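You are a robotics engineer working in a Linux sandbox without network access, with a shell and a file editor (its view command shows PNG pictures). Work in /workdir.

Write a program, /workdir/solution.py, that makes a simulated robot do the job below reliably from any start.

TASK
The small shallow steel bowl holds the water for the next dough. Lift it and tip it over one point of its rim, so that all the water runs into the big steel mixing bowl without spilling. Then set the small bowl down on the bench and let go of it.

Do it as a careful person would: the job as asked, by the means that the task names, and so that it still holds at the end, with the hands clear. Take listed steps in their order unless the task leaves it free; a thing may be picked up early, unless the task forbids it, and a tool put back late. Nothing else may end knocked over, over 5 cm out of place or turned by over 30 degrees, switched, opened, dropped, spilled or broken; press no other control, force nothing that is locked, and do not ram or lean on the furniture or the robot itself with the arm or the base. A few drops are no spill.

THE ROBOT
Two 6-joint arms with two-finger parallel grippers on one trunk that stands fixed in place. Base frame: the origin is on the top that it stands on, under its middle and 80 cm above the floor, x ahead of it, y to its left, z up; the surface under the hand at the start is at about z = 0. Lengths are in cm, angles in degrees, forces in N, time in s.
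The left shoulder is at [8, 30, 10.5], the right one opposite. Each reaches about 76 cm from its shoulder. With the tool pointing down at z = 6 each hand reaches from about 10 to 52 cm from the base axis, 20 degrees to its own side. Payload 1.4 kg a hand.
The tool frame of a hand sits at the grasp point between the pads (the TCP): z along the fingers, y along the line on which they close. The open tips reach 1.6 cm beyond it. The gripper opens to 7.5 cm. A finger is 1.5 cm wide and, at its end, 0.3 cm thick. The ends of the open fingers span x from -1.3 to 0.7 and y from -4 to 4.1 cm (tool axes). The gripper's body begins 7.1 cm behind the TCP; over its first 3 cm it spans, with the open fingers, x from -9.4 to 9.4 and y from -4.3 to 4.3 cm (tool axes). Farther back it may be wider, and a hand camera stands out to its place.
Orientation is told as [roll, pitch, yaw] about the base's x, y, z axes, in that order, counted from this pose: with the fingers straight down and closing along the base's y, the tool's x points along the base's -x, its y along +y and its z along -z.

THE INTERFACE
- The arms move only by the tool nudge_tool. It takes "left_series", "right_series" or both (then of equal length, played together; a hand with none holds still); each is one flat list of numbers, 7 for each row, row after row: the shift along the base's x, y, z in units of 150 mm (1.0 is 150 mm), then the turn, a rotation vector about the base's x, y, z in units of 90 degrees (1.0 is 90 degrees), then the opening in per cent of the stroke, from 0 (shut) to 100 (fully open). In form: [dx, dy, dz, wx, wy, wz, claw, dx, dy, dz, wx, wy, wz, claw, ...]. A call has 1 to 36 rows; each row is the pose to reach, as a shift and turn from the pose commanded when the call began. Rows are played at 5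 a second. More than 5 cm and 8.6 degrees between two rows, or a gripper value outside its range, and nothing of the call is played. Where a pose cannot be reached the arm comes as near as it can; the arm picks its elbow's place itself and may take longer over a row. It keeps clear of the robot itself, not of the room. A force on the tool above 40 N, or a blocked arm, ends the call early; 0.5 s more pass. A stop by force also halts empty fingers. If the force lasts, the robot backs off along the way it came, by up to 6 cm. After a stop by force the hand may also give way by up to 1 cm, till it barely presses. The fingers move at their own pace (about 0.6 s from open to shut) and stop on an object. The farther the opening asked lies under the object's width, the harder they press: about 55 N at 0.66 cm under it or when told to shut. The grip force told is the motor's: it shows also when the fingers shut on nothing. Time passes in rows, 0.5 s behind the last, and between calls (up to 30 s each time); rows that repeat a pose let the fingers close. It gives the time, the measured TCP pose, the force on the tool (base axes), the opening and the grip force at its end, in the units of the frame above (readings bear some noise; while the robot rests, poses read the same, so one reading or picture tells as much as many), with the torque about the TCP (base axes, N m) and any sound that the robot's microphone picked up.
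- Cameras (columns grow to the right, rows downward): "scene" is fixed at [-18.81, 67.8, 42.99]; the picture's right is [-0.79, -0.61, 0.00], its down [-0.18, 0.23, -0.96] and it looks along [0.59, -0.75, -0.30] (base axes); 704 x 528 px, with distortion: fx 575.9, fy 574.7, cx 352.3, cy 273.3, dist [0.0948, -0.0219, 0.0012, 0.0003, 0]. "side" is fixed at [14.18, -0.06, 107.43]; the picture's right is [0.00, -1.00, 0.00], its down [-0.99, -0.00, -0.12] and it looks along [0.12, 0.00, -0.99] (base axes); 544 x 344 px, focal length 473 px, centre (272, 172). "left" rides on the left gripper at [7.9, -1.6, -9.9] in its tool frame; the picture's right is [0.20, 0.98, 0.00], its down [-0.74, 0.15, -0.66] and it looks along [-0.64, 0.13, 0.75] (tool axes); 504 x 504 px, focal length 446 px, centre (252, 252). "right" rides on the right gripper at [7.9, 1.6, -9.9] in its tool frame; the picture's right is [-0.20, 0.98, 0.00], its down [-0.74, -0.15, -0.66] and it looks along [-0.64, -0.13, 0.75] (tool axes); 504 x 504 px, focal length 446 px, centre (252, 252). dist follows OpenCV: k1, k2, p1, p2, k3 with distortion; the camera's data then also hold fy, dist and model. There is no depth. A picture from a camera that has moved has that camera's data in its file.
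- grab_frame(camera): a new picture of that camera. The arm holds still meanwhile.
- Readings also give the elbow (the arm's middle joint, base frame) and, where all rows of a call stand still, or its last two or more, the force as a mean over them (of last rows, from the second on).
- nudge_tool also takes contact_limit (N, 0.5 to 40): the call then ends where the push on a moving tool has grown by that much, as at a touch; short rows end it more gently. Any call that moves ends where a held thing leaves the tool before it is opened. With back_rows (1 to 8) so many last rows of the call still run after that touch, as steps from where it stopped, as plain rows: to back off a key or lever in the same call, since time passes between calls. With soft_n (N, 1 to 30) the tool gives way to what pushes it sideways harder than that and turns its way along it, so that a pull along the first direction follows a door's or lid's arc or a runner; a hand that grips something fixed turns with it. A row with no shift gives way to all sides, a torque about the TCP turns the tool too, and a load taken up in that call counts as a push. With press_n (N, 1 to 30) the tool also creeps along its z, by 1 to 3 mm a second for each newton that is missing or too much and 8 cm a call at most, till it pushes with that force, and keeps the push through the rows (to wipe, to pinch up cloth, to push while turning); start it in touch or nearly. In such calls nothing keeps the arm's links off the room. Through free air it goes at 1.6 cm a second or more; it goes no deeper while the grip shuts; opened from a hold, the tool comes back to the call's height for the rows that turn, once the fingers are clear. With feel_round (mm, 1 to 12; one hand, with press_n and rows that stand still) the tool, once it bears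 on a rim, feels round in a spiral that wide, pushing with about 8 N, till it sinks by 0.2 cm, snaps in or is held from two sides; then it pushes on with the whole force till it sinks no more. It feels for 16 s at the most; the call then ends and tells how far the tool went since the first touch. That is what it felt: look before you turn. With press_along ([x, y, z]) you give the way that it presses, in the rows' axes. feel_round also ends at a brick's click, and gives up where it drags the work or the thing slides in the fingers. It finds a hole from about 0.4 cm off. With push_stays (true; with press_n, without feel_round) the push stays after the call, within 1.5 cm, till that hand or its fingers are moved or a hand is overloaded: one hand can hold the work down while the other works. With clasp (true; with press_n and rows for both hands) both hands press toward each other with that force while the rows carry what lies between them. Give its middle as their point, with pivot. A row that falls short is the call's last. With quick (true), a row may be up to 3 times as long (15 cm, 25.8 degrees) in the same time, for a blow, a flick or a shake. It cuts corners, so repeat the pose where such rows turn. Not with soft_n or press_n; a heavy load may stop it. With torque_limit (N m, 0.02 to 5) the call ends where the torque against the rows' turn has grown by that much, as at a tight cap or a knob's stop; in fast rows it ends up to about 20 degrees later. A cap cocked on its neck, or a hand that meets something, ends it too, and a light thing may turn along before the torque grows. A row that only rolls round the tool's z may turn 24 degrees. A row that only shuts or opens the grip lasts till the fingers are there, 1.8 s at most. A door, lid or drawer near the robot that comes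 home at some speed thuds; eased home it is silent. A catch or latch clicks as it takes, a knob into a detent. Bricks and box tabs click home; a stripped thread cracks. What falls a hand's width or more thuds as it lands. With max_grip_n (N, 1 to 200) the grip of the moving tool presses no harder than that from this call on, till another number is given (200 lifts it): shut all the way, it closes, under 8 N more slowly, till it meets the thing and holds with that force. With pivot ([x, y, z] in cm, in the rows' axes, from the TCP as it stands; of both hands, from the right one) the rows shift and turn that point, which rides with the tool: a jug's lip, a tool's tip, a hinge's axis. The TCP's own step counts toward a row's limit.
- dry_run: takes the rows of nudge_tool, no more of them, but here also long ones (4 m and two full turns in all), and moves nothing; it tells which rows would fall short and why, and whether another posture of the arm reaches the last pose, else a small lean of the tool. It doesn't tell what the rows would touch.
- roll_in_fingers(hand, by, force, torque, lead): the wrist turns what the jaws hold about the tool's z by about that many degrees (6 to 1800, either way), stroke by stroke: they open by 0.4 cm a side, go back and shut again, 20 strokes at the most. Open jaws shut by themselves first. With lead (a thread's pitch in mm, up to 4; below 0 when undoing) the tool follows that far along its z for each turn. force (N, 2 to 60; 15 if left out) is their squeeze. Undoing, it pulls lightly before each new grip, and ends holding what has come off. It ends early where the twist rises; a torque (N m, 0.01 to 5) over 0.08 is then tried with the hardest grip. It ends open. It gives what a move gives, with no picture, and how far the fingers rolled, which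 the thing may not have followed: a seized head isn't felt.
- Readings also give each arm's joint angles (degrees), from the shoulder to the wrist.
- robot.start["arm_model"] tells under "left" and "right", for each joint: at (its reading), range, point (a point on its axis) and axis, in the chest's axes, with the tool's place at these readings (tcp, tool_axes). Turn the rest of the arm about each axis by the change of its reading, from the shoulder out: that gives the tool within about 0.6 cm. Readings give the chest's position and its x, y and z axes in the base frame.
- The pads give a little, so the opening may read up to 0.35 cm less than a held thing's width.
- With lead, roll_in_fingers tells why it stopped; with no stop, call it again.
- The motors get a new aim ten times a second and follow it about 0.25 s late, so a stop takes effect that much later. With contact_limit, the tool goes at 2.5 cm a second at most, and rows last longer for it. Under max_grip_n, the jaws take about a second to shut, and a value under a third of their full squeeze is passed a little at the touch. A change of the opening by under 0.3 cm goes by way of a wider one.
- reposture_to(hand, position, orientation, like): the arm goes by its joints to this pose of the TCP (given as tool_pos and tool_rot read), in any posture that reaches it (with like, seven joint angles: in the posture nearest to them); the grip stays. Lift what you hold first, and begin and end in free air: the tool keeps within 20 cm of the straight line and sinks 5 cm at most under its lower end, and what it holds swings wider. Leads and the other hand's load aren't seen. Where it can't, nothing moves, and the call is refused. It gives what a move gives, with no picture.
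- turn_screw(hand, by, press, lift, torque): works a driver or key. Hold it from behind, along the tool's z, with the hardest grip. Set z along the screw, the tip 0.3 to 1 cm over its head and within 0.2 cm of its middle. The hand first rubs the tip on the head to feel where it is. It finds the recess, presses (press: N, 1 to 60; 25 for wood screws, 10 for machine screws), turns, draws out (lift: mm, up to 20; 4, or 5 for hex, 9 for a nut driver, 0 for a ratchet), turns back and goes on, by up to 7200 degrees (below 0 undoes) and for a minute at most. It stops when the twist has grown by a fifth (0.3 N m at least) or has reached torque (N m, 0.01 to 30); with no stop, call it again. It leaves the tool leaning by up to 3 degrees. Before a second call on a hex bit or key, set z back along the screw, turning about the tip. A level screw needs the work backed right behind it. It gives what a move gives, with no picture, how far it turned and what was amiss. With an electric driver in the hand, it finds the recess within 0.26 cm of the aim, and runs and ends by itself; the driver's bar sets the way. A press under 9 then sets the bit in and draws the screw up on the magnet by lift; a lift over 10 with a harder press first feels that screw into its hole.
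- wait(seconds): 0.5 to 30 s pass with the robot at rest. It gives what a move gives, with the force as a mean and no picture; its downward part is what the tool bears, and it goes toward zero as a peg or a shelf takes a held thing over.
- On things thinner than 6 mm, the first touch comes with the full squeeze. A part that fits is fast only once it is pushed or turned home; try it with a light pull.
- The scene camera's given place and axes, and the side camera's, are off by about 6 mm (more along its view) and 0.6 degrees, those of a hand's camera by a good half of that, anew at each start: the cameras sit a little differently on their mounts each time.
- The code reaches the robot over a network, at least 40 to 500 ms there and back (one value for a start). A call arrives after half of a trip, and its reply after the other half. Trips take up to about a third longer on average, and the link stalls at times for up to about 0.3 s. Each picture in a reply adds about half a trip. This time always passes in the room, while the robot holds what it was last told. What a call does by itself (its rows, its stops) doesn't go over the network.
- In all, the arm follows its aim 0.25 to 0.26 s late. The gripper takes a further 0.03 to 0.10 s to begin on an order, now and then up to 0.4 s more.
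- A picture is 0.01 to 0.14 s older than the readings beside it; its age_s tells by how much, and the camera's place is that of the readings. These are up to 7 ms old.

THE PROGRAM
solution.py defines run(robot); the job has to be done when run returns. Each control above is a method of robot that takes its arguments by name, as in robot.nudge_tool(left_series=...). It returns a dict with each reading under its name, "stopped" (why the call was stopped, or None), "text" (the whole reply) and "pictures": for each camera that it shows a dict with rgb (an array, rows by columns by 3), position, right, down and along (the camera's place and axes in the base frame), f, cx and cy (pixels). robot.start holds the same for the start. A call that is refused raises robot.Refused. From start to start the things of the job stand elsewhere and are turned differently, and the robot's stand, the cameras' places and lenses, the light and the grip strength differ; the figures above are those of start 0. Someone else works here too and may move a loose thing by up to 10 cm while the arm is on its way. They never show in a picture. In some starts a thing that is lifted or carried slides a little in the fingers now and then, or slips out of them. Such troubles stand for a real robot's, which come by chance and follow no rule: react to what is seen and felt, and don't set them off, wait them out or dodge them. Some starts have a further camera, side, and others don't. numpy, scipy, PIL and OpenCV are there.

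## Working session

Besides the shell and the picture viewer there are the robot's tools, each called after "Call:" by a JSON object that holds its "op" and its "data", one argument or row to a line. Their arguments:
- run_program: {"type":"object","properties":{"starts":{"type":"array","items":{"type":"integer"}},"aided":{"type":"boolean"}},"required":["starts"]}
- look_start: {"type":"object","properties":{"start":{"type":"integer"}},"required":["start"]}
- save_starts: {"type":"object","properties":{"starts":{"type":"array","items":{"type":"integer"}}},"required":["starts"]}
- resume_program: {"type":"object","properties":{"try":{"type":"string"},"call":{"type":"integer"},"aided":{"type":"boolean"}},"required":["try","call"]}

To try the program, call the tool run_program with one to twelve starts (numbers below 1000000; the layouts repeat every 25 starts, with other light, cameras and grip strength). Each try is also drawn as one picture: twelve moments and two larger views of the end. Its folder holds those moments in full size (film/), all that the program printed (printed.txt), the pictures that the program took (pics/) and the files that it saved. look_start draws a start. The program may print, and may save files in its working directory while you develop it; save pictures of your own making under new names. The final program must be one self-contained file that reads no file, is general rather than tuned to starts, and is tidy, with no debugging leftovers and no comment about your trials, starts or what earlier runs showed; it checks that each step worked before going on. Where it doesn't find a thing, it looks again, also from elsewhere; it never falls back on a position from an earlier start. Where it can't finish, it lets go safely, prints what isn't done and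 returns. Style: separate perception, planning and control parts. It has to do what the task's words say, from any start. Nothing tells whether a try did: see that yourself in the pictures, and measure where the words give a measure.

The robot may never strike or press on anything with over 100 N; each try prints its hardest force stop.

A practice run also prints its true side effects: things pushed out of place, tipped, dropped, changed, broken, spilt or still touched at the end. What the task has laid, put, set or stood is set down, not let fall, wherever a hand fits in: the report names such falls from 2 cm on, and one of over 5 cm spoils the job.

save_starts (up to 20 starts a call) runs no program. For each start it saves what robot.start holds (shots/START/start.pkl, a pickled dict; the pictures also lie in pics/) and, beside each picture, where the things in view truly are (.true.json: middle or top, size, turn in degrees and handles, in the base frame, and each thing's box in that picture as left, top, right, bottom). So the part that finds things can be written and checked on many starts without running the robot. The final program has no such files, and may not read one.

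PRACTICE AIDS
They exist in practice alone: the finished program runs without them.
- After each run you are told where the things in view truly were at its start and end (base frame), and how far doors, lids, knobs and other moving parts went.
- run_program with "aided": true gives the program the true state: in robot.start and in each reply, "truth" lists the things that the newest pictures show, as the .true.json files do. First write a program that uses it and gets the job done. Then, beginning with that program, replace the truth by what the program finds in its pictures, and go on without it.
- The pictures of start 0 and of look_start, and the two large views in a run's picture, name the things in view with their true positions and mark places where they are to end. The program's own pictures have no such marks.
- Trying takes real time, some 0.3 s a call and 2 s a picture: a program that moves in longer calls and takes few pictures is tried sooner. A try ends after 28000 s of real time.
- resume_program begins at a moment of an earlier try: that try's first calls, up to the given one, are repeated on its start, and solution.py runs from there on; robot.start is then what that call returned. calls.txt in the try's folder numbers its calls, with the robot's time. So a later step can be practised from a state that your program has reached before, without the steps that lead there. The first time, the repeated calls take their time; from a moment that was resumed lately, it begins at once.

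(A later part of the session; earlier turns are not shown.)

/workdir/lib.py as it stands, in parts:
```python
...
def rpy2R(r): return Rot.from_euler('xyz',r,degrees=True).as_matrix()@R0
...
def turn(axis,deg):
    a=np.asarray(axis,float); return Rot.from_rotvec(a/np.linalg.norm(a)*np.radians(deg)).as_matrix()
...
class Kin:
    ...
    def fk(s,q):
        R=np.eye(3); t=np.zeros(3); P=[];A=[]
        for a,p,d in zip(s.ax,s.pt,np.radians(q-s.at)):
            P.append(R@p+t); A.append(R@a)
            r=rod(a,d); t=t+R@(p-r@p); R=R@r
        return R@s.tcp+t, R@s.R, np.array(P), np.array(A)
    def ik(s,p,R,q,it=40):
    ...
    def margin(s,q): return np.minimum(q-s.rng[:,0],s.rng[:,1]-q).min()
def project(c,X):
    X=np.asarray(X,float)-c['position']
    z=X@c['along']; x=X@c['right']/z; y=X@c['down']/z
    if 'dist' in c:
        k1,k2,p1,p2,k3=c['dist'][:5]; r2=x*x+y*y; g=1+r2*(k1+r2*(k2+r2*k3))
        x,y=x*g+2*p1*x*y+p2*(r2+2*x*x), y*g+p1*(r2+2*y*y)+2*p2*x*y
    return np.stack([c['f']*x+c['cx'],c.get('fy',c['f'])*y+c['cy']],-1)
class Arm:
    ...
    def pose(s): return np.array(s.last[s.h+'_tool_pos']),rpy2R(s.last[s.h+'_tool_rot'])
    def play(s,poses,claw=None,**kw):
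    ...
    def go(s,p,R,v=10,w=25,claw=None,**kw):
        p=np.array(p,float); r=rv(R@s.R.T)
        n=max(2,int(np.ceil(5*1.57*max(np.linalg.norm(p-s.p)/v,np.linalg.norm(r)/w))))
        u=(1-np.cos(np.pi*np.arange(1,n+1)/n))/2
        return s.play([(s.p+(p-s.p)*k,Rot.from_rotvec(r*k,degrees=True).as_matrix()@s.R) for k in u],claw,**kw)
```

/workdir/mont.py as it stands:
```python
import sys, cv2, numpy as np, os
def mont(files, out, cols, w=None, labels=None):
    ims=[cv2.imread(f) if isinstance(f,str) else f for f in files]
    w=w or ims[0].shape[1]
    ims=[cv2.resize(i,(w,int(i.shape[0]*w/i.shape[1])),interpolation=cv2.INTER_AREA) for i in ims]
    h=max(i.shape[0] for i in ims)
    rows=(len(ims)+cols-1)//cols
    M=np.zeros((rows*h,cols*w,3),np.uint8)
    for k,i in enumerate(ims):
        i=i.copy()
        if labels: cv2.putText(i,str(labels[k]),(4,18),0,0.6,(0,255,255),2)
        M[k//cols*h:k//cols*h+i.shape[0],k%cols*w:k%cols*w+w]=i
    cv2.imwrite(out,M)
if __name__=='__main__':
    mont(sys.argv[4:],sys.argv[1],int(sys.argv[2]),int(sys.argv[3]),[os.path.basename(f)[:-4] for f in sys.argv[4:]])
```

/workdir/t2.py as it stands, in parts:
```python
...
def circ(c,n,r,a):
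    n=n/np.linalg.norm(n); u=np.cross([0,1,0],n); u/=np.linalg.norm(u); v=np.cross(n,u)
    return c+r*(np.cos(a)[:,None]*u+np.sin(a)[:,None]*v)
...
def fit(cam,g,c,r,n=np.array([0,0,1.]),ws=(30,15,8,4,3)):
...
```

View /workdir/v/a.png

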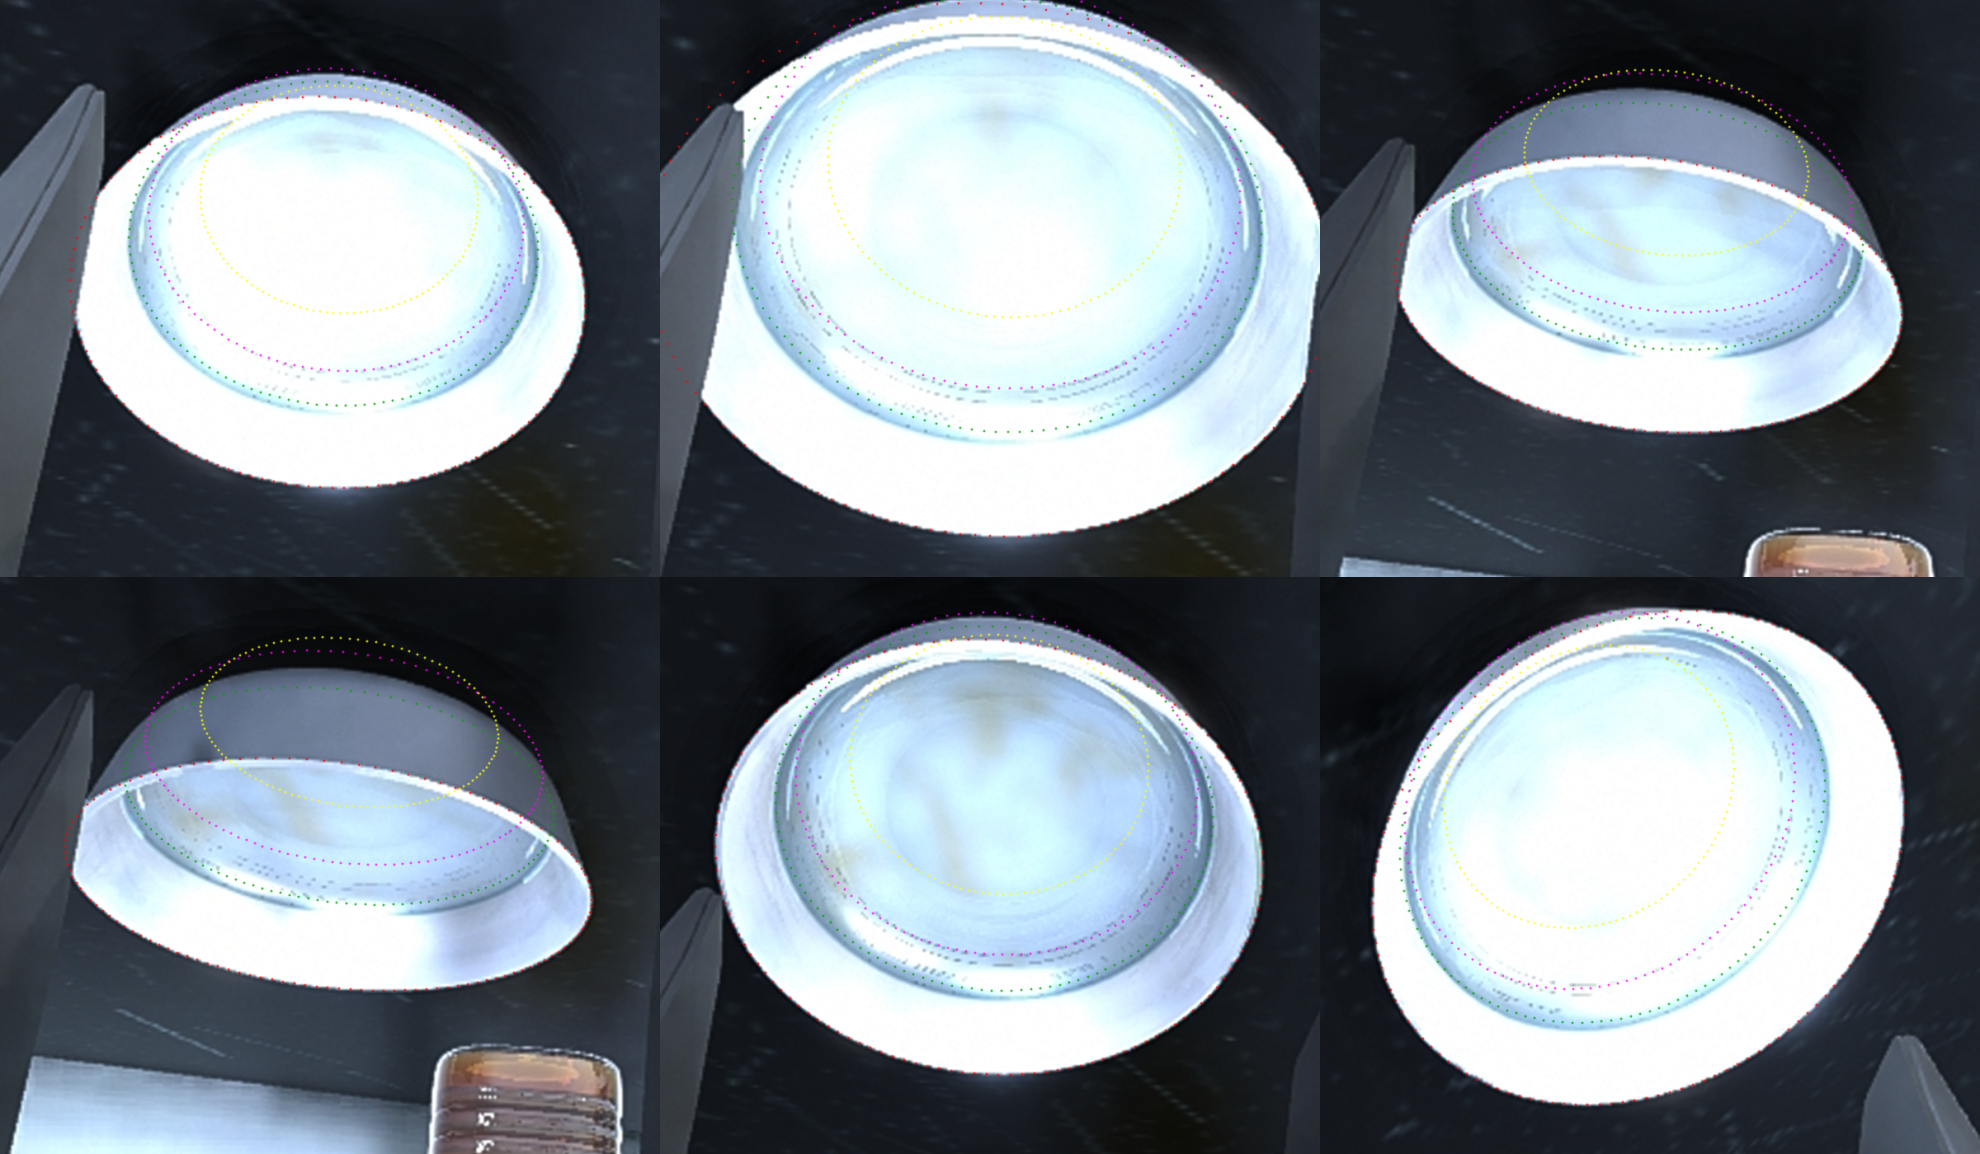

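```bash
cd /workdir; cat > t3.py <<'E'
exec(open('t2.py').read().split('ims=[]')[0])
for i,l in enumerate(L):
    cam=l['pictures']['left']; rgb=cam['rgb'].astype(np.float32); g=cv2.GaussianBlur(rgb.mean(2),(0,0),.8)
    c,n,pts,f=fit(cam,g,np.array([35,29,4.1]),5.5)
    a=np.linspace(0,2*np.pi,240)
    red=cv2.GaussianBlur(rgb[...,0],(0,0),.8)
    best=[]
    for dz in np.arange(1.2,2.8,.03):
        for r in np.arange(4.2,5.2,.02):
            p=project(cam,circ(c-n*dz,n,r,a)); q=project(cam,circ(c-n*(dz-.1),n,r+.04,a))
            best.append((np.mean(map_coordinates(red,[q[:,1]-.5,q[:,0]-.5],order=1)-map_coordinates(red,[p[:,1]-.5,p[:,0]-.5],order=1)),dz,r))
    print(c.round(2),np.round(max(best),2))
    if i in (2,3,4):
        m=g>{2:75,3:70,4:75}[i]
        out=[]
        for dz in np.arange(0,4.2,.4):
            for r in np.arange(6,1,-.02):
                p=project(cam,circ(c-n*dz,n,r,a)).astype(int); k=p[:,0]>170
                if m[p[k,1],p[k,0]].all(): break
            out.append((round(float(dz),1),round(float(r),2)))
        print('   ',out)
E
python3 t3.py
```

```text
[34.97 28.78  4.21] [18.76  1.71  4.62]
[34.75 28.72  4.24] [19.88  1.65  4.6 ]
[35.05 28.79  4.3 ] [18.28  1.71  4.62]
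    [(0.0, 5.52), (0.4, 5.4), (0.8, 5.26), (1.2, 5.14), (1.6, 5.0), (2.0, 4.86), (2.4, 4.64), (2.8, 4.28), (3.2, 3.86), (3.6, 3.44), (4.0, 3.02)]
[35.05 28.82  4.31] [16.33  1.71  4.6 ]
    [(0.0, 5.54), (0.4, 5.38), (0.8, 5.26), (1.2, 5.14), (1.6, 5.04), (2.0, 4.88), (2.4, 4.64), (2.8, 4.24), (3.2, 3.7), (3.6, 3.16), (4.0, 2.6)]
[35.05 28.81  4.24] [18.86  1.68  4.62]
    [(0.0, 5.5), (0.4, 5.4), (0.8, 5.24), (1.2, 5.12), (1.6, 5.02), (2.0, 4.84), (2.4, 4.62), (2.8, 4.34), (3.2, 4.08), (3.6, 3.8), (4.0, 3.52)]
[35.08 28.9   4.17] [24.67  1.68  4.62]
[35.28 28.97  4.31] [26.55  1.71  4.64]
[34.92 28.9   4.2 ] [21.45  1.71  4.62]
```

```bash
cd /workdir; python3 -c "
from lib import *
from mont import mont
ims=[]
for s,h in [(0,'left'),(9,'left'),(24,'left'),(6,'left'),(2,'right'),(4,'right')]:
    st=pickle.load(open(f'shots/{s}/start.pkl','rb')); cam=st['pictures']['scene' if s!=4 else 'side']
    p=np.array(st[h+'_tool_pos']); R=rpy2R(st[h+'_tool_rot'])
    im=cv2.resize(cam['rgb'][...,::-1],None,fx=3,fy=3,interpolation=cv2.INTER_CUBIC); im=((im/255.)**.6*255).astype(np.uint8)
    def L(a,b,col): cv2.line(im,*[tuple((3*project(cam,p+R@np.array(x))).astype(int)) for x in (a,b)],col,1)
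    for z in(-7.1,):
        c=[(-4.7,-4.3,z),(4.7,-4.3,z),(4.7,4.3,z),(-4.7,4.3,z)]
        for i in range(4): L(c[i],c[i-1],(0,255,0))
    L((0,0,0),(3,0,0),(0,0,255));L((0,0,0),(0,3.75,0),(0,255,0));L((0,0,0),(0,0,-24),(255,0,0));L((0,0,-9.9),(7.9,-1.6 if h=='left' else 1.6,-9.9),(0,255,255))
    m=3*project(cam,p+[0,0,10]); ims.append(cv2.getRectSubPix(im,(660,760),(float(m[0]),float(m[1]))))
mont(ims,'v/a.png',3)
"
```

```text
(no output)
```

View /workdir/v/a.png

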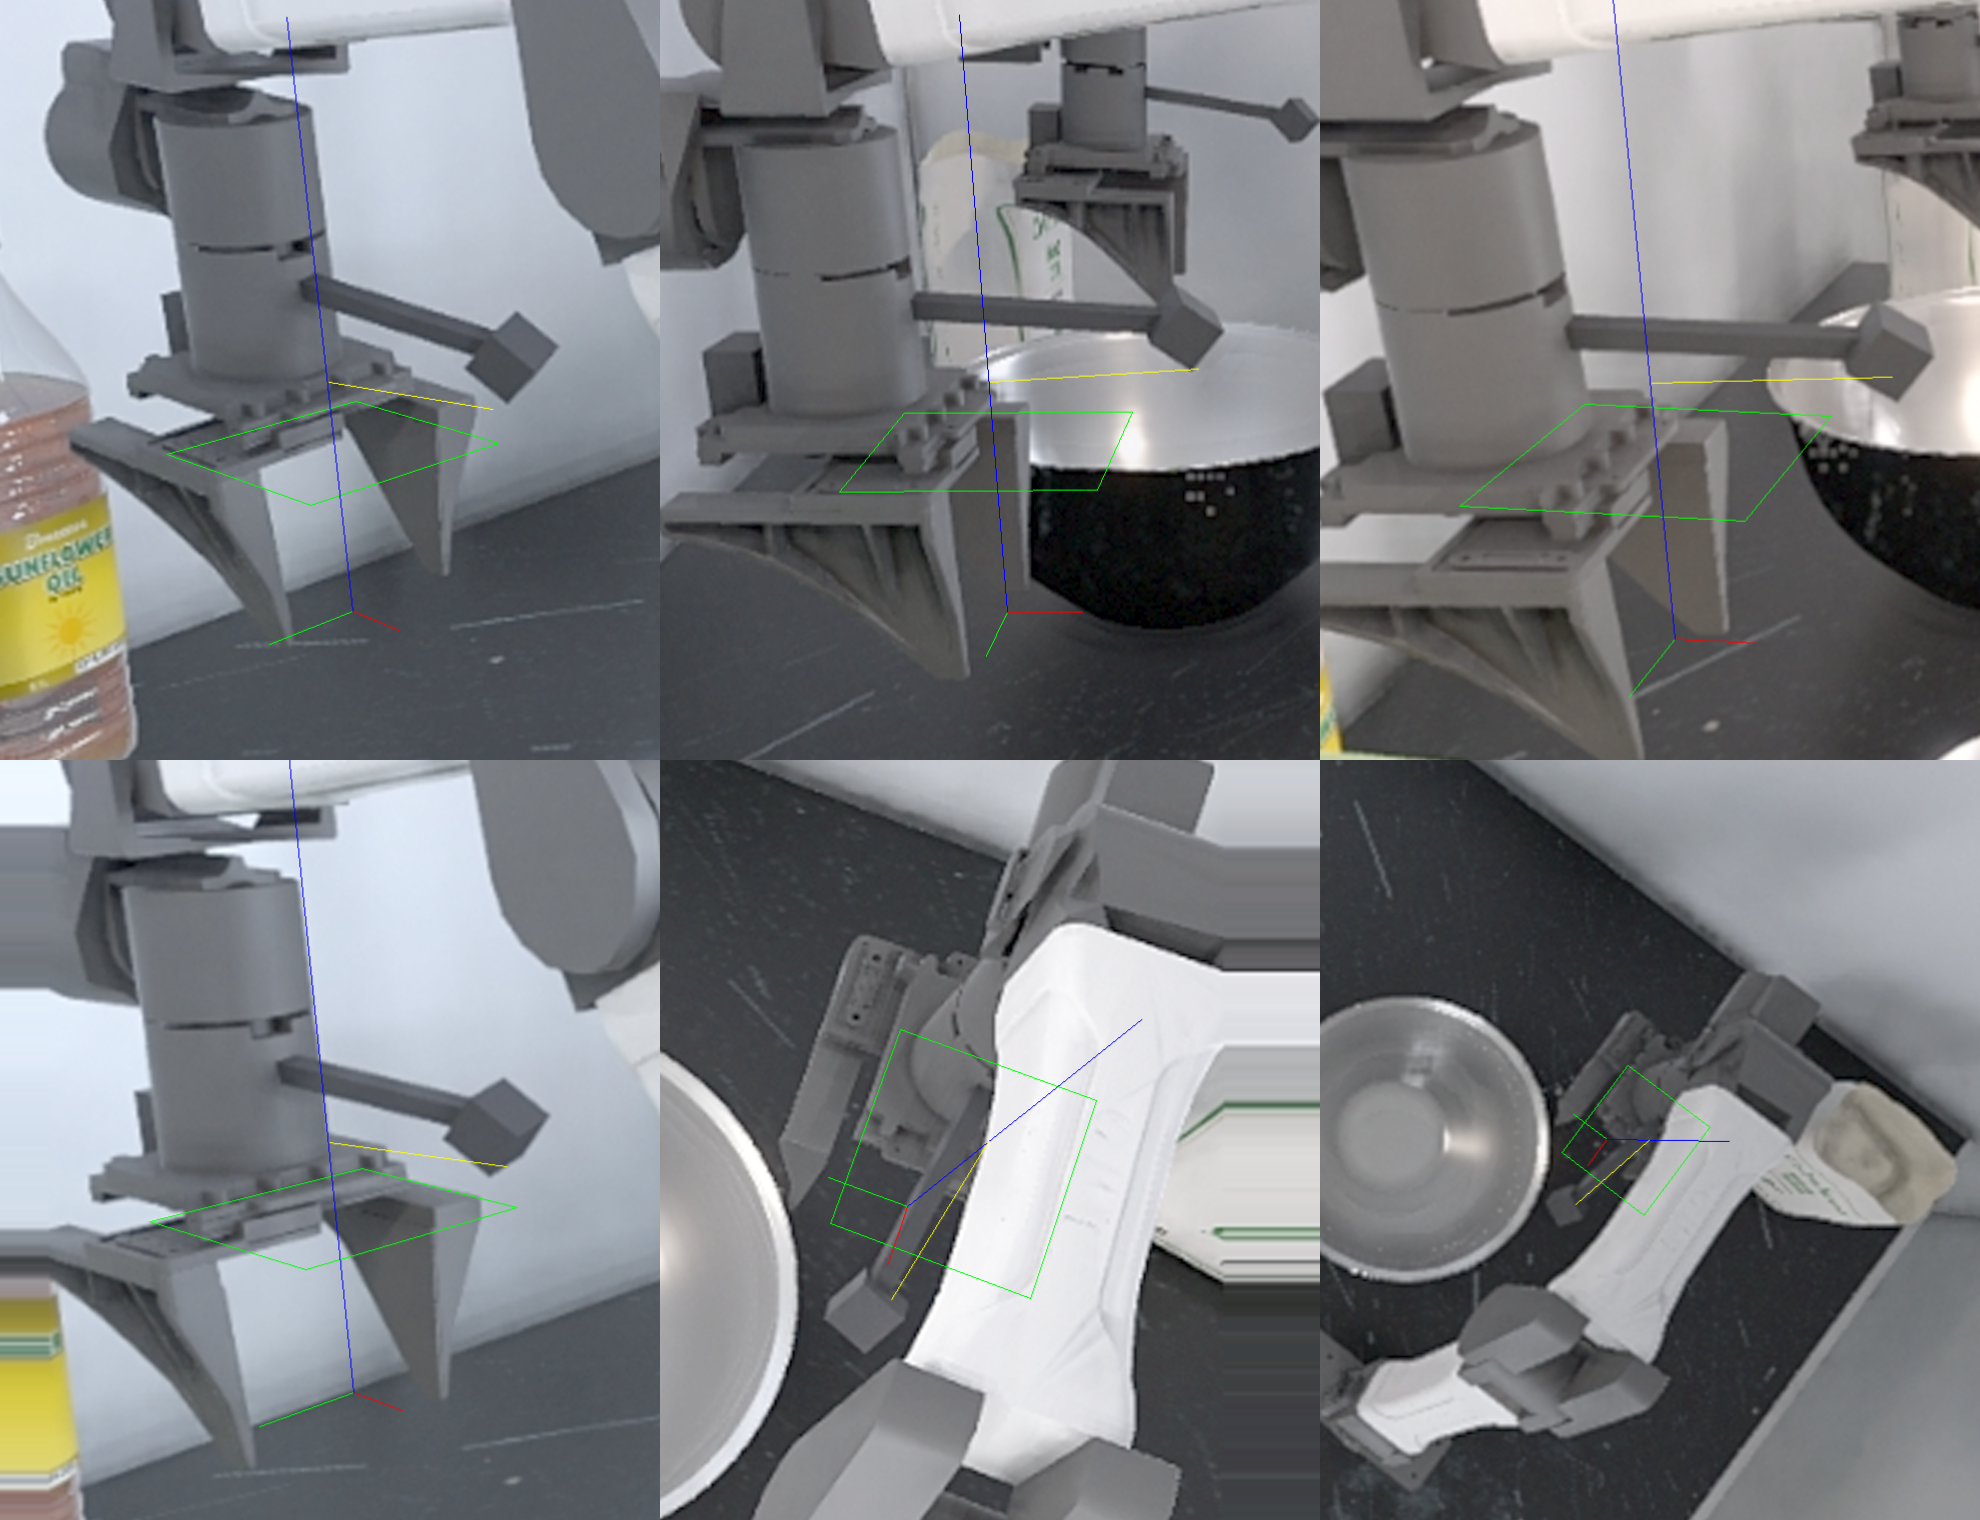

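```bash
cd /workdir; python3 -c "
from lib import *
from mont import mont
import os
ims=[];S=[s for s in range(25) if s!=16]
for s in S:
    st=pickle.load(open(f'shots/{s}/start.pkl','rb')); cam=st['pictures']['left']; h='left'
    p=np.array(st[h+'_tool_pos']); R=rpy2R(st[h+'_tool_rot'])
    im=cam['rgb'][...,::-1].copy()
    if s<8: print(s,(R.T@(cam['position']-p)).round(2),(R.T@cam['along']).round(3),(R.T@cam['right']).round(3),cam['f'],cam['cx'],cam['rgb'].shape,st['left_finger_gap'])
    for y in(-3.75,3.75): cv2.circle(im,tuple(project(cam,p+R@[0,y,1.6]).astype(int)),3,(0,0,255),-1)
    ims.append(im)
mont(ims,'v/a.png',6,330,S)
"
```

```text
0 [ 7.94 -1.72 -9.99] [-0.644  0.134  0.753] [ 0.203  0.979 -0.001] 445.5 252.0 (504, 504, 3) 7.5
1 [  7.88  -1.52 -10.01] [-0.644  0.132  0.754] [0.203 0.979 0.002] 445.5 252.0 (504, 504, 3) 7.47
2 [ 7.84 -1.65 -9.99] [-0.643  0.135  0.754] [0.205 0.979 0.   ] 445.5 252.0 (504, 504, 3) 7.51
3 [  7.99  -1.6  -10.02] [-0.643  0.135  0.754] [ 0.203  0.979 -0.002] 445.5 252.0 (504, 504, 3) 7.49
4 [  7.93  -1.6  -10.01] [-0.644  0.133  0.753] [0.203 0.979 0.001] 445.5 252.0 (504, 504, 3) 7.49
5 [  7.92  -1.55 -10.  ] [-0.643  0.132  0.754] [0.202 0.979 0.001] 445.5 252.0 (504, 504, 3) 7.51
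6 [ 7.95 -1.65 -9.96] [-0.643  0.133  0.754] [0.203 0.979 0.001] 445.5 252.0 (504, 504, 3) 7.47
7 [  7.83  -1.61 -10.  ] [-0.644  0.133  0.753] [0.203 0.979 0.001] 445.5 252.0 (504, 504, 3) 7.49
```

View /workdir/v/a.png

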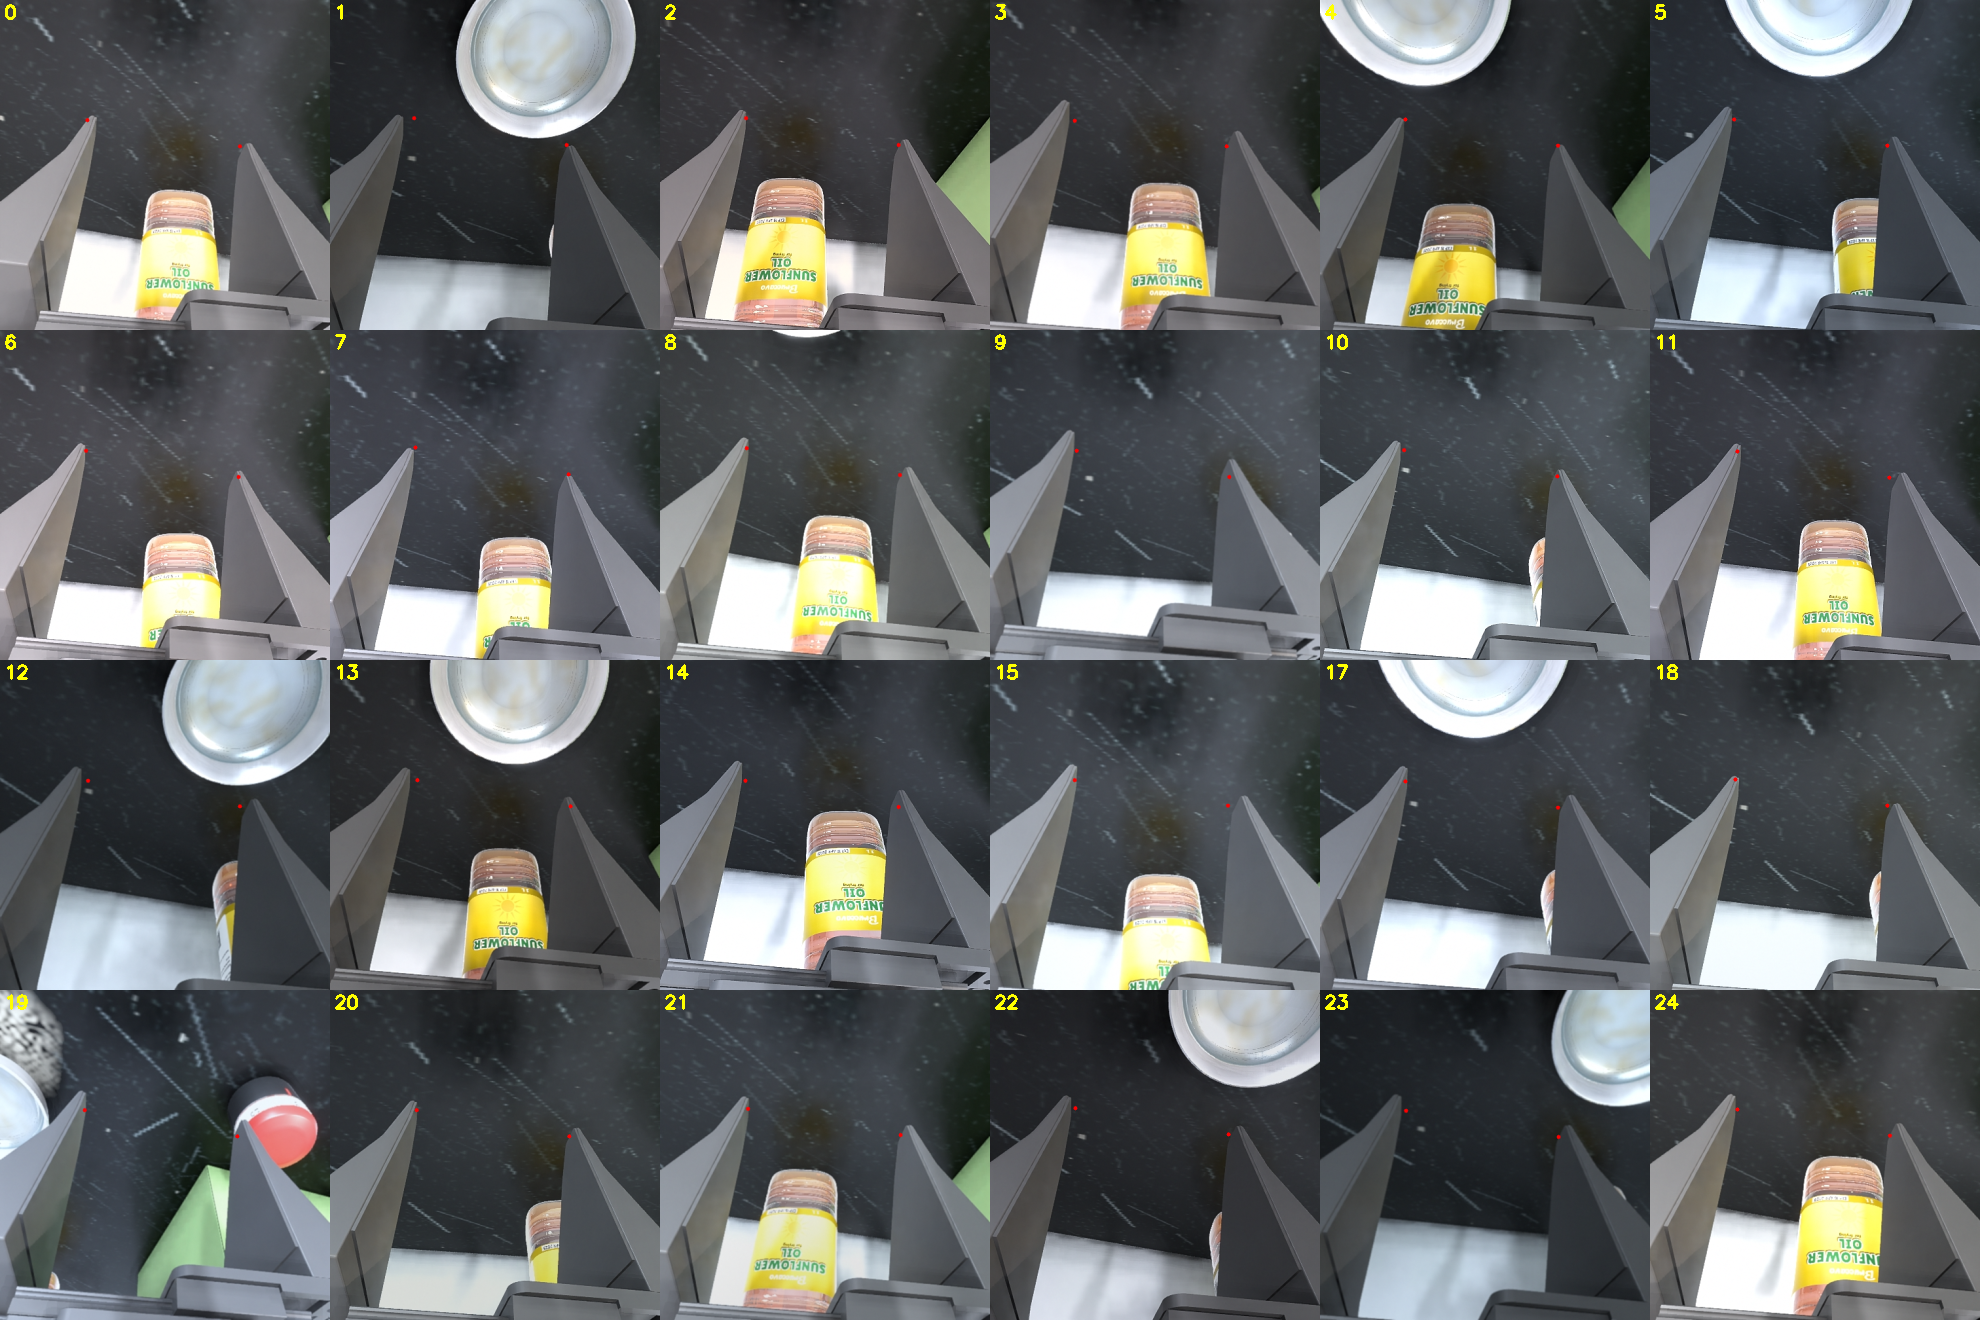

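```bash
cd /workdir; cat >> lib.py <<'E'
UP=np.array([0,0,1.]); RS=5.5; HS=4.1; RB=13.; HB=12.5; BETA=18.
def az(deg): return np.array([np.cos(np.radians(deg)),np.sin(np.radians(deg)),0])
def grasp_in_bowl(side,alpha,depth=0.2):
    # bowl frame: origin rim centre, x toward the grip, z up
    b=np.radians(BETA); a=np.radians(alpha)
    w=np.array([np.cos(b),0,-np.sin(b)]); d=np.array([-np.sin(b),0,-np.cos(b)])
    y=side*w; x0=np.cross(y,d)
    R=np.column_stack([np.cos(a)*x0+np.sin(a)*d,y,np.cos(a)*d-np.sin(a)*x0])
    return np.array([RS-.08,0,0])+depth*d,R
def tool_pose(c,Rb,G): return c+Rb@G[0],Rb@G[1]
def pour_pose(lip,phi,tilt,G):
    Rb=turn(UP,phi)@turn([0,1,0],-tilt)
    return tool_pose(lip+Rb@[RS,0,0],Rb,G)
SPH=np.array([(8.7,-1.6,-10.7,2),(4,-.8,-11.5,1),(-8,3.5,-7.5,1.5),(-8,-3.5,-7.5,1.5),(0,4,-7.5,1.5),(0,-4,-7.5,1.5),(-4.4,0,-11,4),(-4.4,0,-17,3.5),(-9,0,-20,4)])
def segd(P,a,b):
    t=np.clip((P-a)@(b-a)/((b-a)@(b-a)),0,1); return np.linalg.norm(P-a-t[:,None]*(b-a),axis=1)
def clear(K,q,big):
    p,R,P,A=K.fk(q); S=p+SPH[:,:3]@R.T; r=SPH[:,3]
    own=min((segd(S[:6],P[1],P[2])-r[:6]-4.5).min(),(segd(S,P[0]-[0,0,6],P[0]+[0,0,4])-r-5.5).min())
    t=np.linspace(0,1,5)[:,None]; S=np.vstack([S,P[2]+t*(P[3]-P[2])]); r=np.r_[r,[3.5]*5]
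    pole=(segd(S,np.zeros(3),np.array([0,0,40.]))-r-5).min()
    rad=np.linalg.norm(S[:,:2]-big[:2],axis=1)
    bb=(np.hypot(np.where(S[:,2]>HB,rad-RB,np.maximum(rad-RB,0)),np.maximum(S[:,2]-HB,0))-r).min()
    return own,pole,bb,(S[:,2]-r).min()
E
cat > t4.py <<'E'
from lib import *
st=pickle.load(open('shots/0/start.pkl','rb')); K=Kin(st,'left'); base=np.array([6,30,0.])
def seed(p): 
    q=K.at.copy(); q[0]=-np.degrees(np.arctan2(p[1]-30,p[0]-6)); q[3]=50; return q
for alpha in (15,25,35):
 for side in (1,-1):
  G=grasp_in_bowl(side,alpha); print('alpha',alpha,'side',side)
  for big in ([21,-2.7],[36.8,-7.7],[30,-16],[35,-24],[25,8]):
    big=np.r_[big,0]; a0=np.degrees(np.arctan2(big[1]-30,big[0]-6)); res=[]
    for phi in range(-180,180,15):
      for dpsi in (-60,-30,0,30,60):
        q=seed(big); m=99; cl=99
        for tilt in (0,25,50,75,100):
            lip=big+[0,0,np.interp(tilt,[0,70],[18.5,13])]
            p,R=pour_pose(lip,a0+phi+dpsi*tilt/100,tilt,G); q,ok=K.ik(p,R,q)
            if not ok: m=-1;break
            m=min(m,K.margin(q)); cl=min(cl,*clear(K,q,big))
        if m>0: res.append((round(min(m,cl*5)),round(m),round(cl,1),phi,dpsi))
        elif tilt==0: break
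    res.sort(reverse=True); print('  ',big[:2],[tuple(float(x) for x in r[1:]) for r in res[:2]],[tuple(float(x) for x in r[1:]) for r in res if r[4]==0][:1])
E
time python3 t4.py
```

```text
alpha 15 side 1
   [21.  -2.7] [(5.0, -5.3, 105.0, -30.0), (5.0, -6.2, 105.0, -60.0)] []
   [36.8 -7.7] [] []
   [ 30 -16] [] []
   [ 35 -24] [] []
   [25  8] [(3.0, 2.1, 90.0, -60.0), (9.0, -2.6, 105.0, -60.0)] []
alpha 15 side -1
   [21.  -2.7] [(5.0, -2.7, -105.0, 60.0), (5.0, -2.7, -105.0, 30.0)] []
   [36.8 -7.7] [] []
   [ 30 -16] [] []
   [ 35 -24] [] []
   [25  8] [(9.0, 1.8, -105.0, 60.0), (3.0, 2.3, -90.0, 60.0)] []
alpha 25 side 1
   [21.  -2.7] [(2.0, 1.8, 75.0, -60.0), (15.0, -1.7, 90.0, -60.0)] [(2.0, -5.2, 75.0, 0.0)]
   [36.8 -7.7] [] []
   [ 30 -16] [] []
   [ 35 -24] [] []
   [25  8] [(15.0, 4.5, 90.0, -60.0), (20.0, 1.1, 105.0, -60.0)] [(5.0, -4.7, 75.0, 0.0)]
alpha 25 side -1
   [21.  -2.7] [(15.0, -3.1, -90.0, 60.0), (15.0, -3.1, -90.0, 30.0)] [(2.0, -3.9, -75.0, 0.0)]
   [36.8 -7.7] [] []
   [ 30 -16] [] []
   [ 35 -24] [] []
   [25  8] [(15.0, 2.2, -90.0, 60.0), (15.0, 2.2, -90.0, 30.0)] [(5.0, 0.5, -75.0, 0.0)]
alpha 35 side 1
   [21.  -2.7] [(18.0, 5.5, 75.0, -60.0), (23.0, 1.5, 90.0, -60.0)] [(1.0, -5.1, 60.0, 0.0)]
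   [36.8 -7.7] [(26.0, 6.3, 120.0, -60.0), (25.0, 6.2, 105.0, -30.0)] [(12.0, 5.9, 90.0, 0.0)]
   [ 30 -16] [(19.0, 2.5, 120.0, -60.0), (17.0, 1.4, 105.0, -30.0)] []
   [ 35 -24] [] []
   [25  8] [(21.0, 4.2, 105.0, -60.0), (18.0, 7.4, 90.0, -60.0)] [(6.0, -1.1, 60.0, 0.0)]
alpha 35 side -1
   [21.  -2.7] [(6.0, 1.3, -150.0, 60.0), (1.0, -1.8, -60.0, 60.0)] [(1.0, -1.8, -60.0, 0.0)]
   [36.8 -7.7] [(26.0, 7.4, -120.0, 60.0), (25.0, 7.4, -105.0, 30.0)] [(12.0, 7.1, -90.0, 0.0)]
   [ 30 -16] [(19.0, 3.7, -120.0, 60.0), (17.0, 2.4, -105.0, 30.0)] []
   [ 35 -24] [] []
   [25  8] [(25.0, 2.1, -120.0, 60.0), (10.0, 3.7, -135.0, 60.0)] [(6.0, 1.0, -60.0, 0.0)]
real	0m21.392s
user	0m21.501s
sys	0m0.072s
```

```bash
cd /workdir; cat > t4.py <<'E'
from lib import *
import sys
st=pickle.load(open('shots/0/start.pkl','rb')); K=Kin(st,'left'); base=np.array([6,30,0.])
def seed(p): 
    q=K.at.copy(); q[0]=-np.degrees(np.arctan2(p[1]-30,p[0]-6)); q[3]=50; return q
def pour_pose(lip,phi,tilt,G,gam):
    Rb=turn(UP,phi+gam)@turn([0,1,0],-tilt)
    return tool_pose(lip+Rb@[RS,0,0],Rb@turn(UP,-gam),G)
side=int(sys.argv[1])
for alpha in (25,35,45):
 for gam in (0,30,60):
  G=grasp_in_bowl(side,alpha); print('alpha',alpha,'side',side,'gam',gam)
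  for big in ([21,-2.7],[36.8,-7.7],[30,-16],[35,-24],[25,8]):
    big=np.r_[big,0]; a0=np.degrees(np.arctan2(big[1]-30,big[0]-6)); res=[]
    for phi in side*np.arange(60,166,15):
      for dpsi in -side*np.array((0,30,60,90)):
        q=seed(big); m=99; cl=99
        for tilt in (0,20,45,70,95):
            lip=big+[0,0,np.interp(tilt,[0,70],[19,14])]
            p,R=pour_pose(lip,a0+phi+dpsi*tilt/95,tilt,G,-side*gam); q,ok=K.ik(p,R,q,20)
            if not ok: m=-1;break
            m=min(m,K.margin(q)); cl=min(cl,*clear(K,q,big))
        if m>0: res.append((round(min(m,cl*5)),round(m),round(cl,1),phi,dpsi))
        elif tilt==0: break
    res.sort(reverse=True); print('  ',big[:2],[tuple(float(x) for x in r[1:]) for r in res[:2]],[tuple(float(x) for x in r[1:]) for r in res if r[4]==0][:1])
E
export OMP_NUM_THREADS=1; python3 t4.py 1 > v/o1 & python3 t4.py -1 > v/o2; wait; cat v/o1 v/o2
```

```text
alpha 25 side 1 gam 0
   [21.  -2.7] [(11.0, 3.9, 90.0, -90.0), (16.0, 0.8, 105.0, -90.0)] [(1.0, -4.5, 75.0, 0.0)]
   [36.8 -7.7] [] []
   [ 30 -16] [] []
   [ 35 -24] [] []
   [25  8] [(18.0, 4.7, 120.0, -90.0), (17.0, 7.0, 105.0, -90.0)] [(5.0, -3.9, 75.0, 0.0)]
alpha 25 side 1 gam 30
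   [21.  -2.7] [(23.0, 3.6, 120.0, -90.0), (20.0, 3.6, 135.0, -90.0)] [(13.0, -3.3, 90.0, 0.0)]
   [36.8 -7.7] [(24.0, 3.6, 135.0, -60.0), (24.0, 3.6, 135.0, -90.0)] [(6.0, 3.6, 120.0, 0.0)]
   [ 30 -16] [(17.0, 3.6, 150.0, -90.0), (16.0, 3.6, 135.0, -90.0)] [(8.0, 0.9, 120.0, 0.0)]
   [ 35 -24] [] []
   [25  8] [(16.0, 3.6, 120.0, -90.0), (15.0, 3.6, 165.0, -90.0)] [(15.0, 1.3, 90.0, 0.0)]
alpha 25 side 1 gam 60
   [21.  -2.7] [(8.0, -2.0, 165.0, -90.0), (8.0, -2.0, 135.0, -60.0)] [(6.0, -2.0, 105.0, 0.0)]
   [36.8 -7.7] [(10.0, -2.0, 150.0, -60.0), (10.0, -2.0, 120.0, -30.0)] [(2.0, -2.0, 120.0, 0.0)]
   [ 30 -16] [(12.0, -2.0, 150.0, -60.0), (11.0, -2.0, 165.0, -90.0)] []
   [ 35 -24] [] []
   [25  8] [] []
alpha 35 side 1 gam 0
   [21.  -2.7] [(22.0, 7.6, 90.0, -90.0), (30.0, 4.1, 105.0, -90.0)] [(11.0, -4.7, 90.0, 0.0)]
   [36.8 -7.7] [(26.0, 7.3, 120.0, -60.0), (25.0, 9.1, 120.0, -90.0)] [(16.0, 6.6, 90.0, 0.0)]
   [ 30 -16] [(17.0, 4.9, 120.0, -90.0), (14.0, 3.3, 120.0, -60.0)] []
   [ 35 -24] [] []
   [25  8] [(28.0, 5.1, 105.0, -60.0), (26.0, 9.1, 105.0, -90.0)] [(5.0, -0.5, 60.0, 0.0)]
alpha 35 side 1 gam 30
   [21.  -2.7] [(21.0, 2.6, 120.0, -90.0), (21.0, 2.6, 90.0, -60.0)] [(15.0, 2.6, 75.0, 0.0)]
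   [36.8 -7.7] [(33.0, 2.6, 150.0, -90.0), (33.0, 2.6, 135.0, -60.0)] [(27.0, 2.6, 105.0, 0.0)]
   [ 30 -16] [(33.0, 2.6, 150.0, -90.0), (33.0, 2.6, 135.0, -60.0)] [(25.0, 2.1, 105.0, 0.0)]
   [ 35 -24] [] []
   [25  8] [(11.0, 2.6, 150.0, -60.0), (11.0, 2.6, 120.0, -30.0)] [(11.0, 2.6, 90.0, 0.0)]
alpha 35 side 1 gam 60
   [21.  -2.7] [] []
   [36.8 -7.7] [] []
   [ 30 -16] [] []
   [ 35 -24] [] []
   [25  8] [] []
alpha 45 side 1 gam 0
   [21.  -2.7] [(29.0, 7.0, 105.0, -90.0), (29.0, 7.0, 75.0, -60.0)] [(16.0, -1.9, 60.0, 0.0)]
   [36.8 -7.7] [(41.0, 7.0, 105.0, -30.0), (38.0, 7.0, 135.0, -60.0)] [(24.0, 7.0, 90.0, 0.0)]
   [ 30 -16] [(35.0, 7.0, 120.0, -90.0), (30.0, 7.0, 105.0, -90.0)] [(26.0, 2.0, 90.0, 0.0)]
   [ 35 -24] [] []
   [25  8] [(26.0, 7.0, 105.0, -90.0), (26.0, 7.0, 75.0, -60.0)] [(15.0, 3.2, 60.0, 0.0)]
alpha 45 side 1 gam 30
   [21.  -2.7] [(13.0, 1.9, 120.0, -30.0), (13.0, 1.9, 90.0, 0.0)] [(13.0, 1.9, 90.0, 0.0)]
   [36.8 -7.7] [(22.0, 1.9, 165.0, -90.0), (22.0, 1.9, 135.0, -60.0)] [(21.0, 1.9, 90.0, 0.0)]
   [ 30 -16] [(23.0, 1.9, 165.0, -90.0), (23.0, 1.9, 135.0, -60.0)] [(19.0, 1.9, 105.0, 0.0)]
   [ 35 -24] [(30.0, 1.9, 150.0, -60.0), (30.0, 1.9, 135.0, -30.0)] [(28.0, 1.9, 120.0, 0.0)]
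   [25  8] [(5.0, 1.9, 150.0, -60.0), (5.0, 1.9, 120.0, -30.0)] [(5.0, 1.9, 90.0, 0.0)]
alpha 45 side 1 gam 60
   [21.  -2.7] [] []
   [36.8 -7.7] [] []
   [ 30 -16] [] []
   [ 35 -24] [] []
   [25  8] [] []
alpha 25 side -1 gam 0
   [21.  -2.7] [(9.0, -0.5, -150.0, 90.0), (14.0, -3.1, -90.0, 30.0)] [(1.0, -3.9, -75.0, 0.0)]
   [36.8 -7.7] [] []
   [ 30 -16] [] []
   [ 35 -24] [] []
   [25  8] [(17.0, 2.6, -135.0, 90.0), (14.0, 2.2, -90.0, 90.0)] [(5.0, 0.5, -75.0, 0.0)]
alpha 25 side -1 gam 30
   [21.  -2.7] [(13.0, 1.2, -165.0, 60.0), (21.0, 0.7, -165.0, 90.0)] [(13.0, -2.1, -105.0, 0.0)]
   [36.8 -7.7] [(24.0, 6.5, -135.0, 90.0), (24.0, 6.5, -135.0, 60.0)] [(6.0, 6.5, -120.0, 0.0)]
   [ 30 -16] [(18.0, 4.1, -135.0, 60.0), (17.0, 6.0, -150.0, 90.0)] [(8.0, 3.4, -120.0, 0.0)]
   [ 35 -24] [] []
   [25  8] [(18.0, 3.5, -150.0, 60.0), (15.0, 6.4, -165.0, 90.0)] [(15.0, 3.7, -90.0, 0.0)]
alpha 25 side -1 gam 60
   [21.  -2.7] [(8.0, -0.5, -105.0, 30.0), (6.0, -0.5, -105.0, 0.0)] [(6.0, -0.5, -105.0, 0.0)]
   [36.8 -7.7] [(10.0, -0.3, -120.0, 30.0), (10.0, -0.4, -150.0, 60.0)] [(2.0, -0.4, -120.0, 0.0)]
   [ 30 -16] [(12.0, -0.4, -150.0, 60.0), (11.0, -0.4, -135.0, 60.0)] []
   [ 35 -24] [] []
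   [25  8] [] []
alpha 35 side -1 gam 0
   [21.  -2.7] [(11.0, 2.2, -165.0, 90.0), (11.0, 1.3, -150.0, 60.0)] [(11.0, -4.1, -90.0, 0.0)]
   [36.8 -7.7] [(26.0, 8.5, -120.0, 60.0), (25.0, 9.1, -135.0, 90.0)] [(16.0, 7.0, -90.0, 0.0)]
   [ 30 -16] [(17.0, 3.7, -120.0, 90.0), (14.0, 5.9, -135.0, 90.0)] []
   [ 35 -24] [] []
   [25  8] [(21.0, 6.5, -150.0, 90.0), (27.0, 3.7, -135.0, 90.0)] [(5.0, 1.0, -60.0, 0.0)]
alpha 35 side -1 gam 30
   [21.  -2.7] [(18.0, 2.7, -165.0, 60.0), (15.0, 1.8, -165.0, 90.0)] [(0.0, -1.3, -60.0, 0.0)]
   [36.8 -7.7] [(33.0, 5.6, -120.0, 60.0), (33.0, 5.6, -135.0, 60.0)] [(27.0, 5.6, -105.0, 0.0)]
   [ 30 -16] [(33.0, 5.6, -150.0, 90.0), (33.0, 5.6, -150.0, 60.0)] [(17.0, 3.8, -120.0, 0.0)]
   [ 35 -24] [] []
   [25  8] [(11.0, 5.1, -150.0, 60.0), (11.0, 2.6, -90.0, 0.0)] [(11.0, 2.6, -90.0, 0.0)]
alpha 35 side -1 gam 60
   [21.  -2.7] [] []
   [36.8 -7.7] [] []
   [ 30 -16] [] []
   [ 35 -24] [] []
   [25  8] [] []
alpha 45 side -1 gam 0
   [21.  -2.7] [(20.0, 3.7, -165.0, 90.0), (17.0, 2.3, -150.0, 60.0)] [(16.0, -3.0, -60.0, 0.0)]
   [36.8 -7.7] [(42.0, 7.2, -120.0, 60.0), (41.0, 7.2, -105.0, 30.0)] [(24.0, 6.6, -90.0, 0.0)]
   [ 30 -16] [(38.0, 7.2, -135.0, 90.0), (35.0, 7.2, -135.0, 60.0)] [(12.0, 2.6, -105.0, 0.0)]
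   [ 35 -24] [] []
   [25  8] [(28.0, 7.2, -150.0, 90.0), (25.0, 5.1, -135.0, 90.0)] [(15.0, 0.8, -60.0, 0.0)]
alpha 45 side -1 gam 30
   [21.  -2.7] [(11.0, 4.4, -165.0, 60.0), (10.0, 0.8, -165.0, 90.0)] [(10.0, -1.4, -60.0, 0.0)]
   [36.8 -7.7] [(22.0, 4.9, -105.0, 30.0), (22.0, 4.9, -135.0, 60.0)] [(21.0, 4.9, -90.0, 0.0)]
   [ 30 -16] [(23.0, 4.9, -135.0, 60.0), (23.0, 4.9, -165.0, 90.0)] [(20.0, 3.2, -105.0, 0.0)]
   [ 35 -24] [(30.0, 4.9, -135.0, 30.0), (30.0, 4.9, -150.0, 60.0)] [(28.0, 4.9, -120.0, 0.0)]
   [25  8] [(5.0, 4.9, -150.0, 60.0), (5.0, 4.9, -165.0, 60.0)] [(4.0, 3.5, -60.0, 0.0)]
alpha 45 side -1 gam 60
   [21.  -2.7] [] []
   [36.8 -7.7] [] []
   [ 30 -16] [] []
   [ 35 -24] [] []
   [25  8] [] []
```

```bash
cd /workdir; cat > ex2.py <<'E'
def pour_pose(lip,phi,tilt,G,gam):
    Rb=turn(UP,phi+gam)@turn([0,1,0],-tilt)
    return tool_pose(lip+Rb@[RS,0,0],Rb@turn(UP,-gam),G)
def run(robot):
    A=Arm(robot,'left'); K=Kin(robot.start,'left')
    T={t['name']:t for t in robot.start['truth']}
    c=np.r_[T['small steel bowl']['centre'][:2],HS]; big=np.r_[T['steel mixing bowl']['centre'][:2],0]
    log=[]
    def snap(*cams):
        for cam in cams or ('left',):
            r=robot.grab_frame(camera=cam); r['pose']=A.pose(); log.append(r)
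            print('   ',cam,[(t['centre'],t['tilt'],t['yaw']) for t in r['truth'] if t['name']=='small steel bowl'])
    def seed(p):
        q=K.at.copy(); q[0]=-np.degrees(np.arctan2(p[1]-30,p[0]-6)); q[3]=50; return q
    side=1; G=grasp_in_bowl(side,35); gam=-15
    best=[]
    for phi in range(-180,180,10):
        m=99
        for dz in (0,6,15):
            q,ok=K.ik(*tool_pose(c+dz*UP,turn(UP,phi),G),seed(c)); m=min(m,K.margin(q) if ok else -1,5*min(clear(K,q,big)[:3]))
        best.append((m,phi))
    print(sorted(best)[-4:]); phi0=max(best)[1]
    A.go(*tool_pose(c+7*UP,turn(UP,phi0),G)); snap()
    A.go(*tool_pose(c+3.5*UP,turn(UP,phi0),G),claw=40); snap()
    A.go(*tool_pose(c,turn(UP,phi0),G),v=3); snap()
    A.play([(A.p,A.R)]*2,claw=20); snap()
    A.play([(A.p,A.R)]*5,claw=0); snap('left','scene')
    A.go(*tool_pose(c+2*UP,turn(UP,phi0),G),v=2); snap()
    A.go(*tool_pose(c+15*UP,turn(UP,phi0),G),v=5); snap('left','scene')
    a0=np.degrees(np.arctan2(big[1]-30,big[0]-6)); phi=a0+120; dpsi=-70
    def P(t): return pour_pose(big+[0,0,np.interp(t,[0,70],[19,14])],phi+dpsi*t/100,t,G,gam)
    A.go(*P(0),v=6,w=15); snap('left','scene','side')
    for t0,t1 in((0,15),(15,30),(30,45),(45,60),(60,80),(80,100)):
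        A.play([P(t) for t in np.linspace(t0,t1,13)[1:]]); print(A.last['text'][-200:]); snap('left','scene')
    robot.wait(seconds=2); snap('left','side')
    A.play([P(t) for t in np.linspace(100,0,26)[1:]]); snap()
    A.go(*tool_pose(c+15*UP,turn(UP,phi0),G)); snap('left','side')
    A.go(*tool_pose(c+1*UP,turn(UP,phi0),G)); 
    A.go(*tool_pose(c,turn(UP,phi0),G),v=2); snap()
    A.play([(A.p,A.R)]*4,claw=40); snap()
    A.go(*tool_pose(c+9*UP,turn(UP,phi0),G),v=5); snap('left','side')
    pickle.dump(log,open('log.pkl','wb'))
E
cat lib.py ex2.py > solution.py
```

```text
(no output)
```

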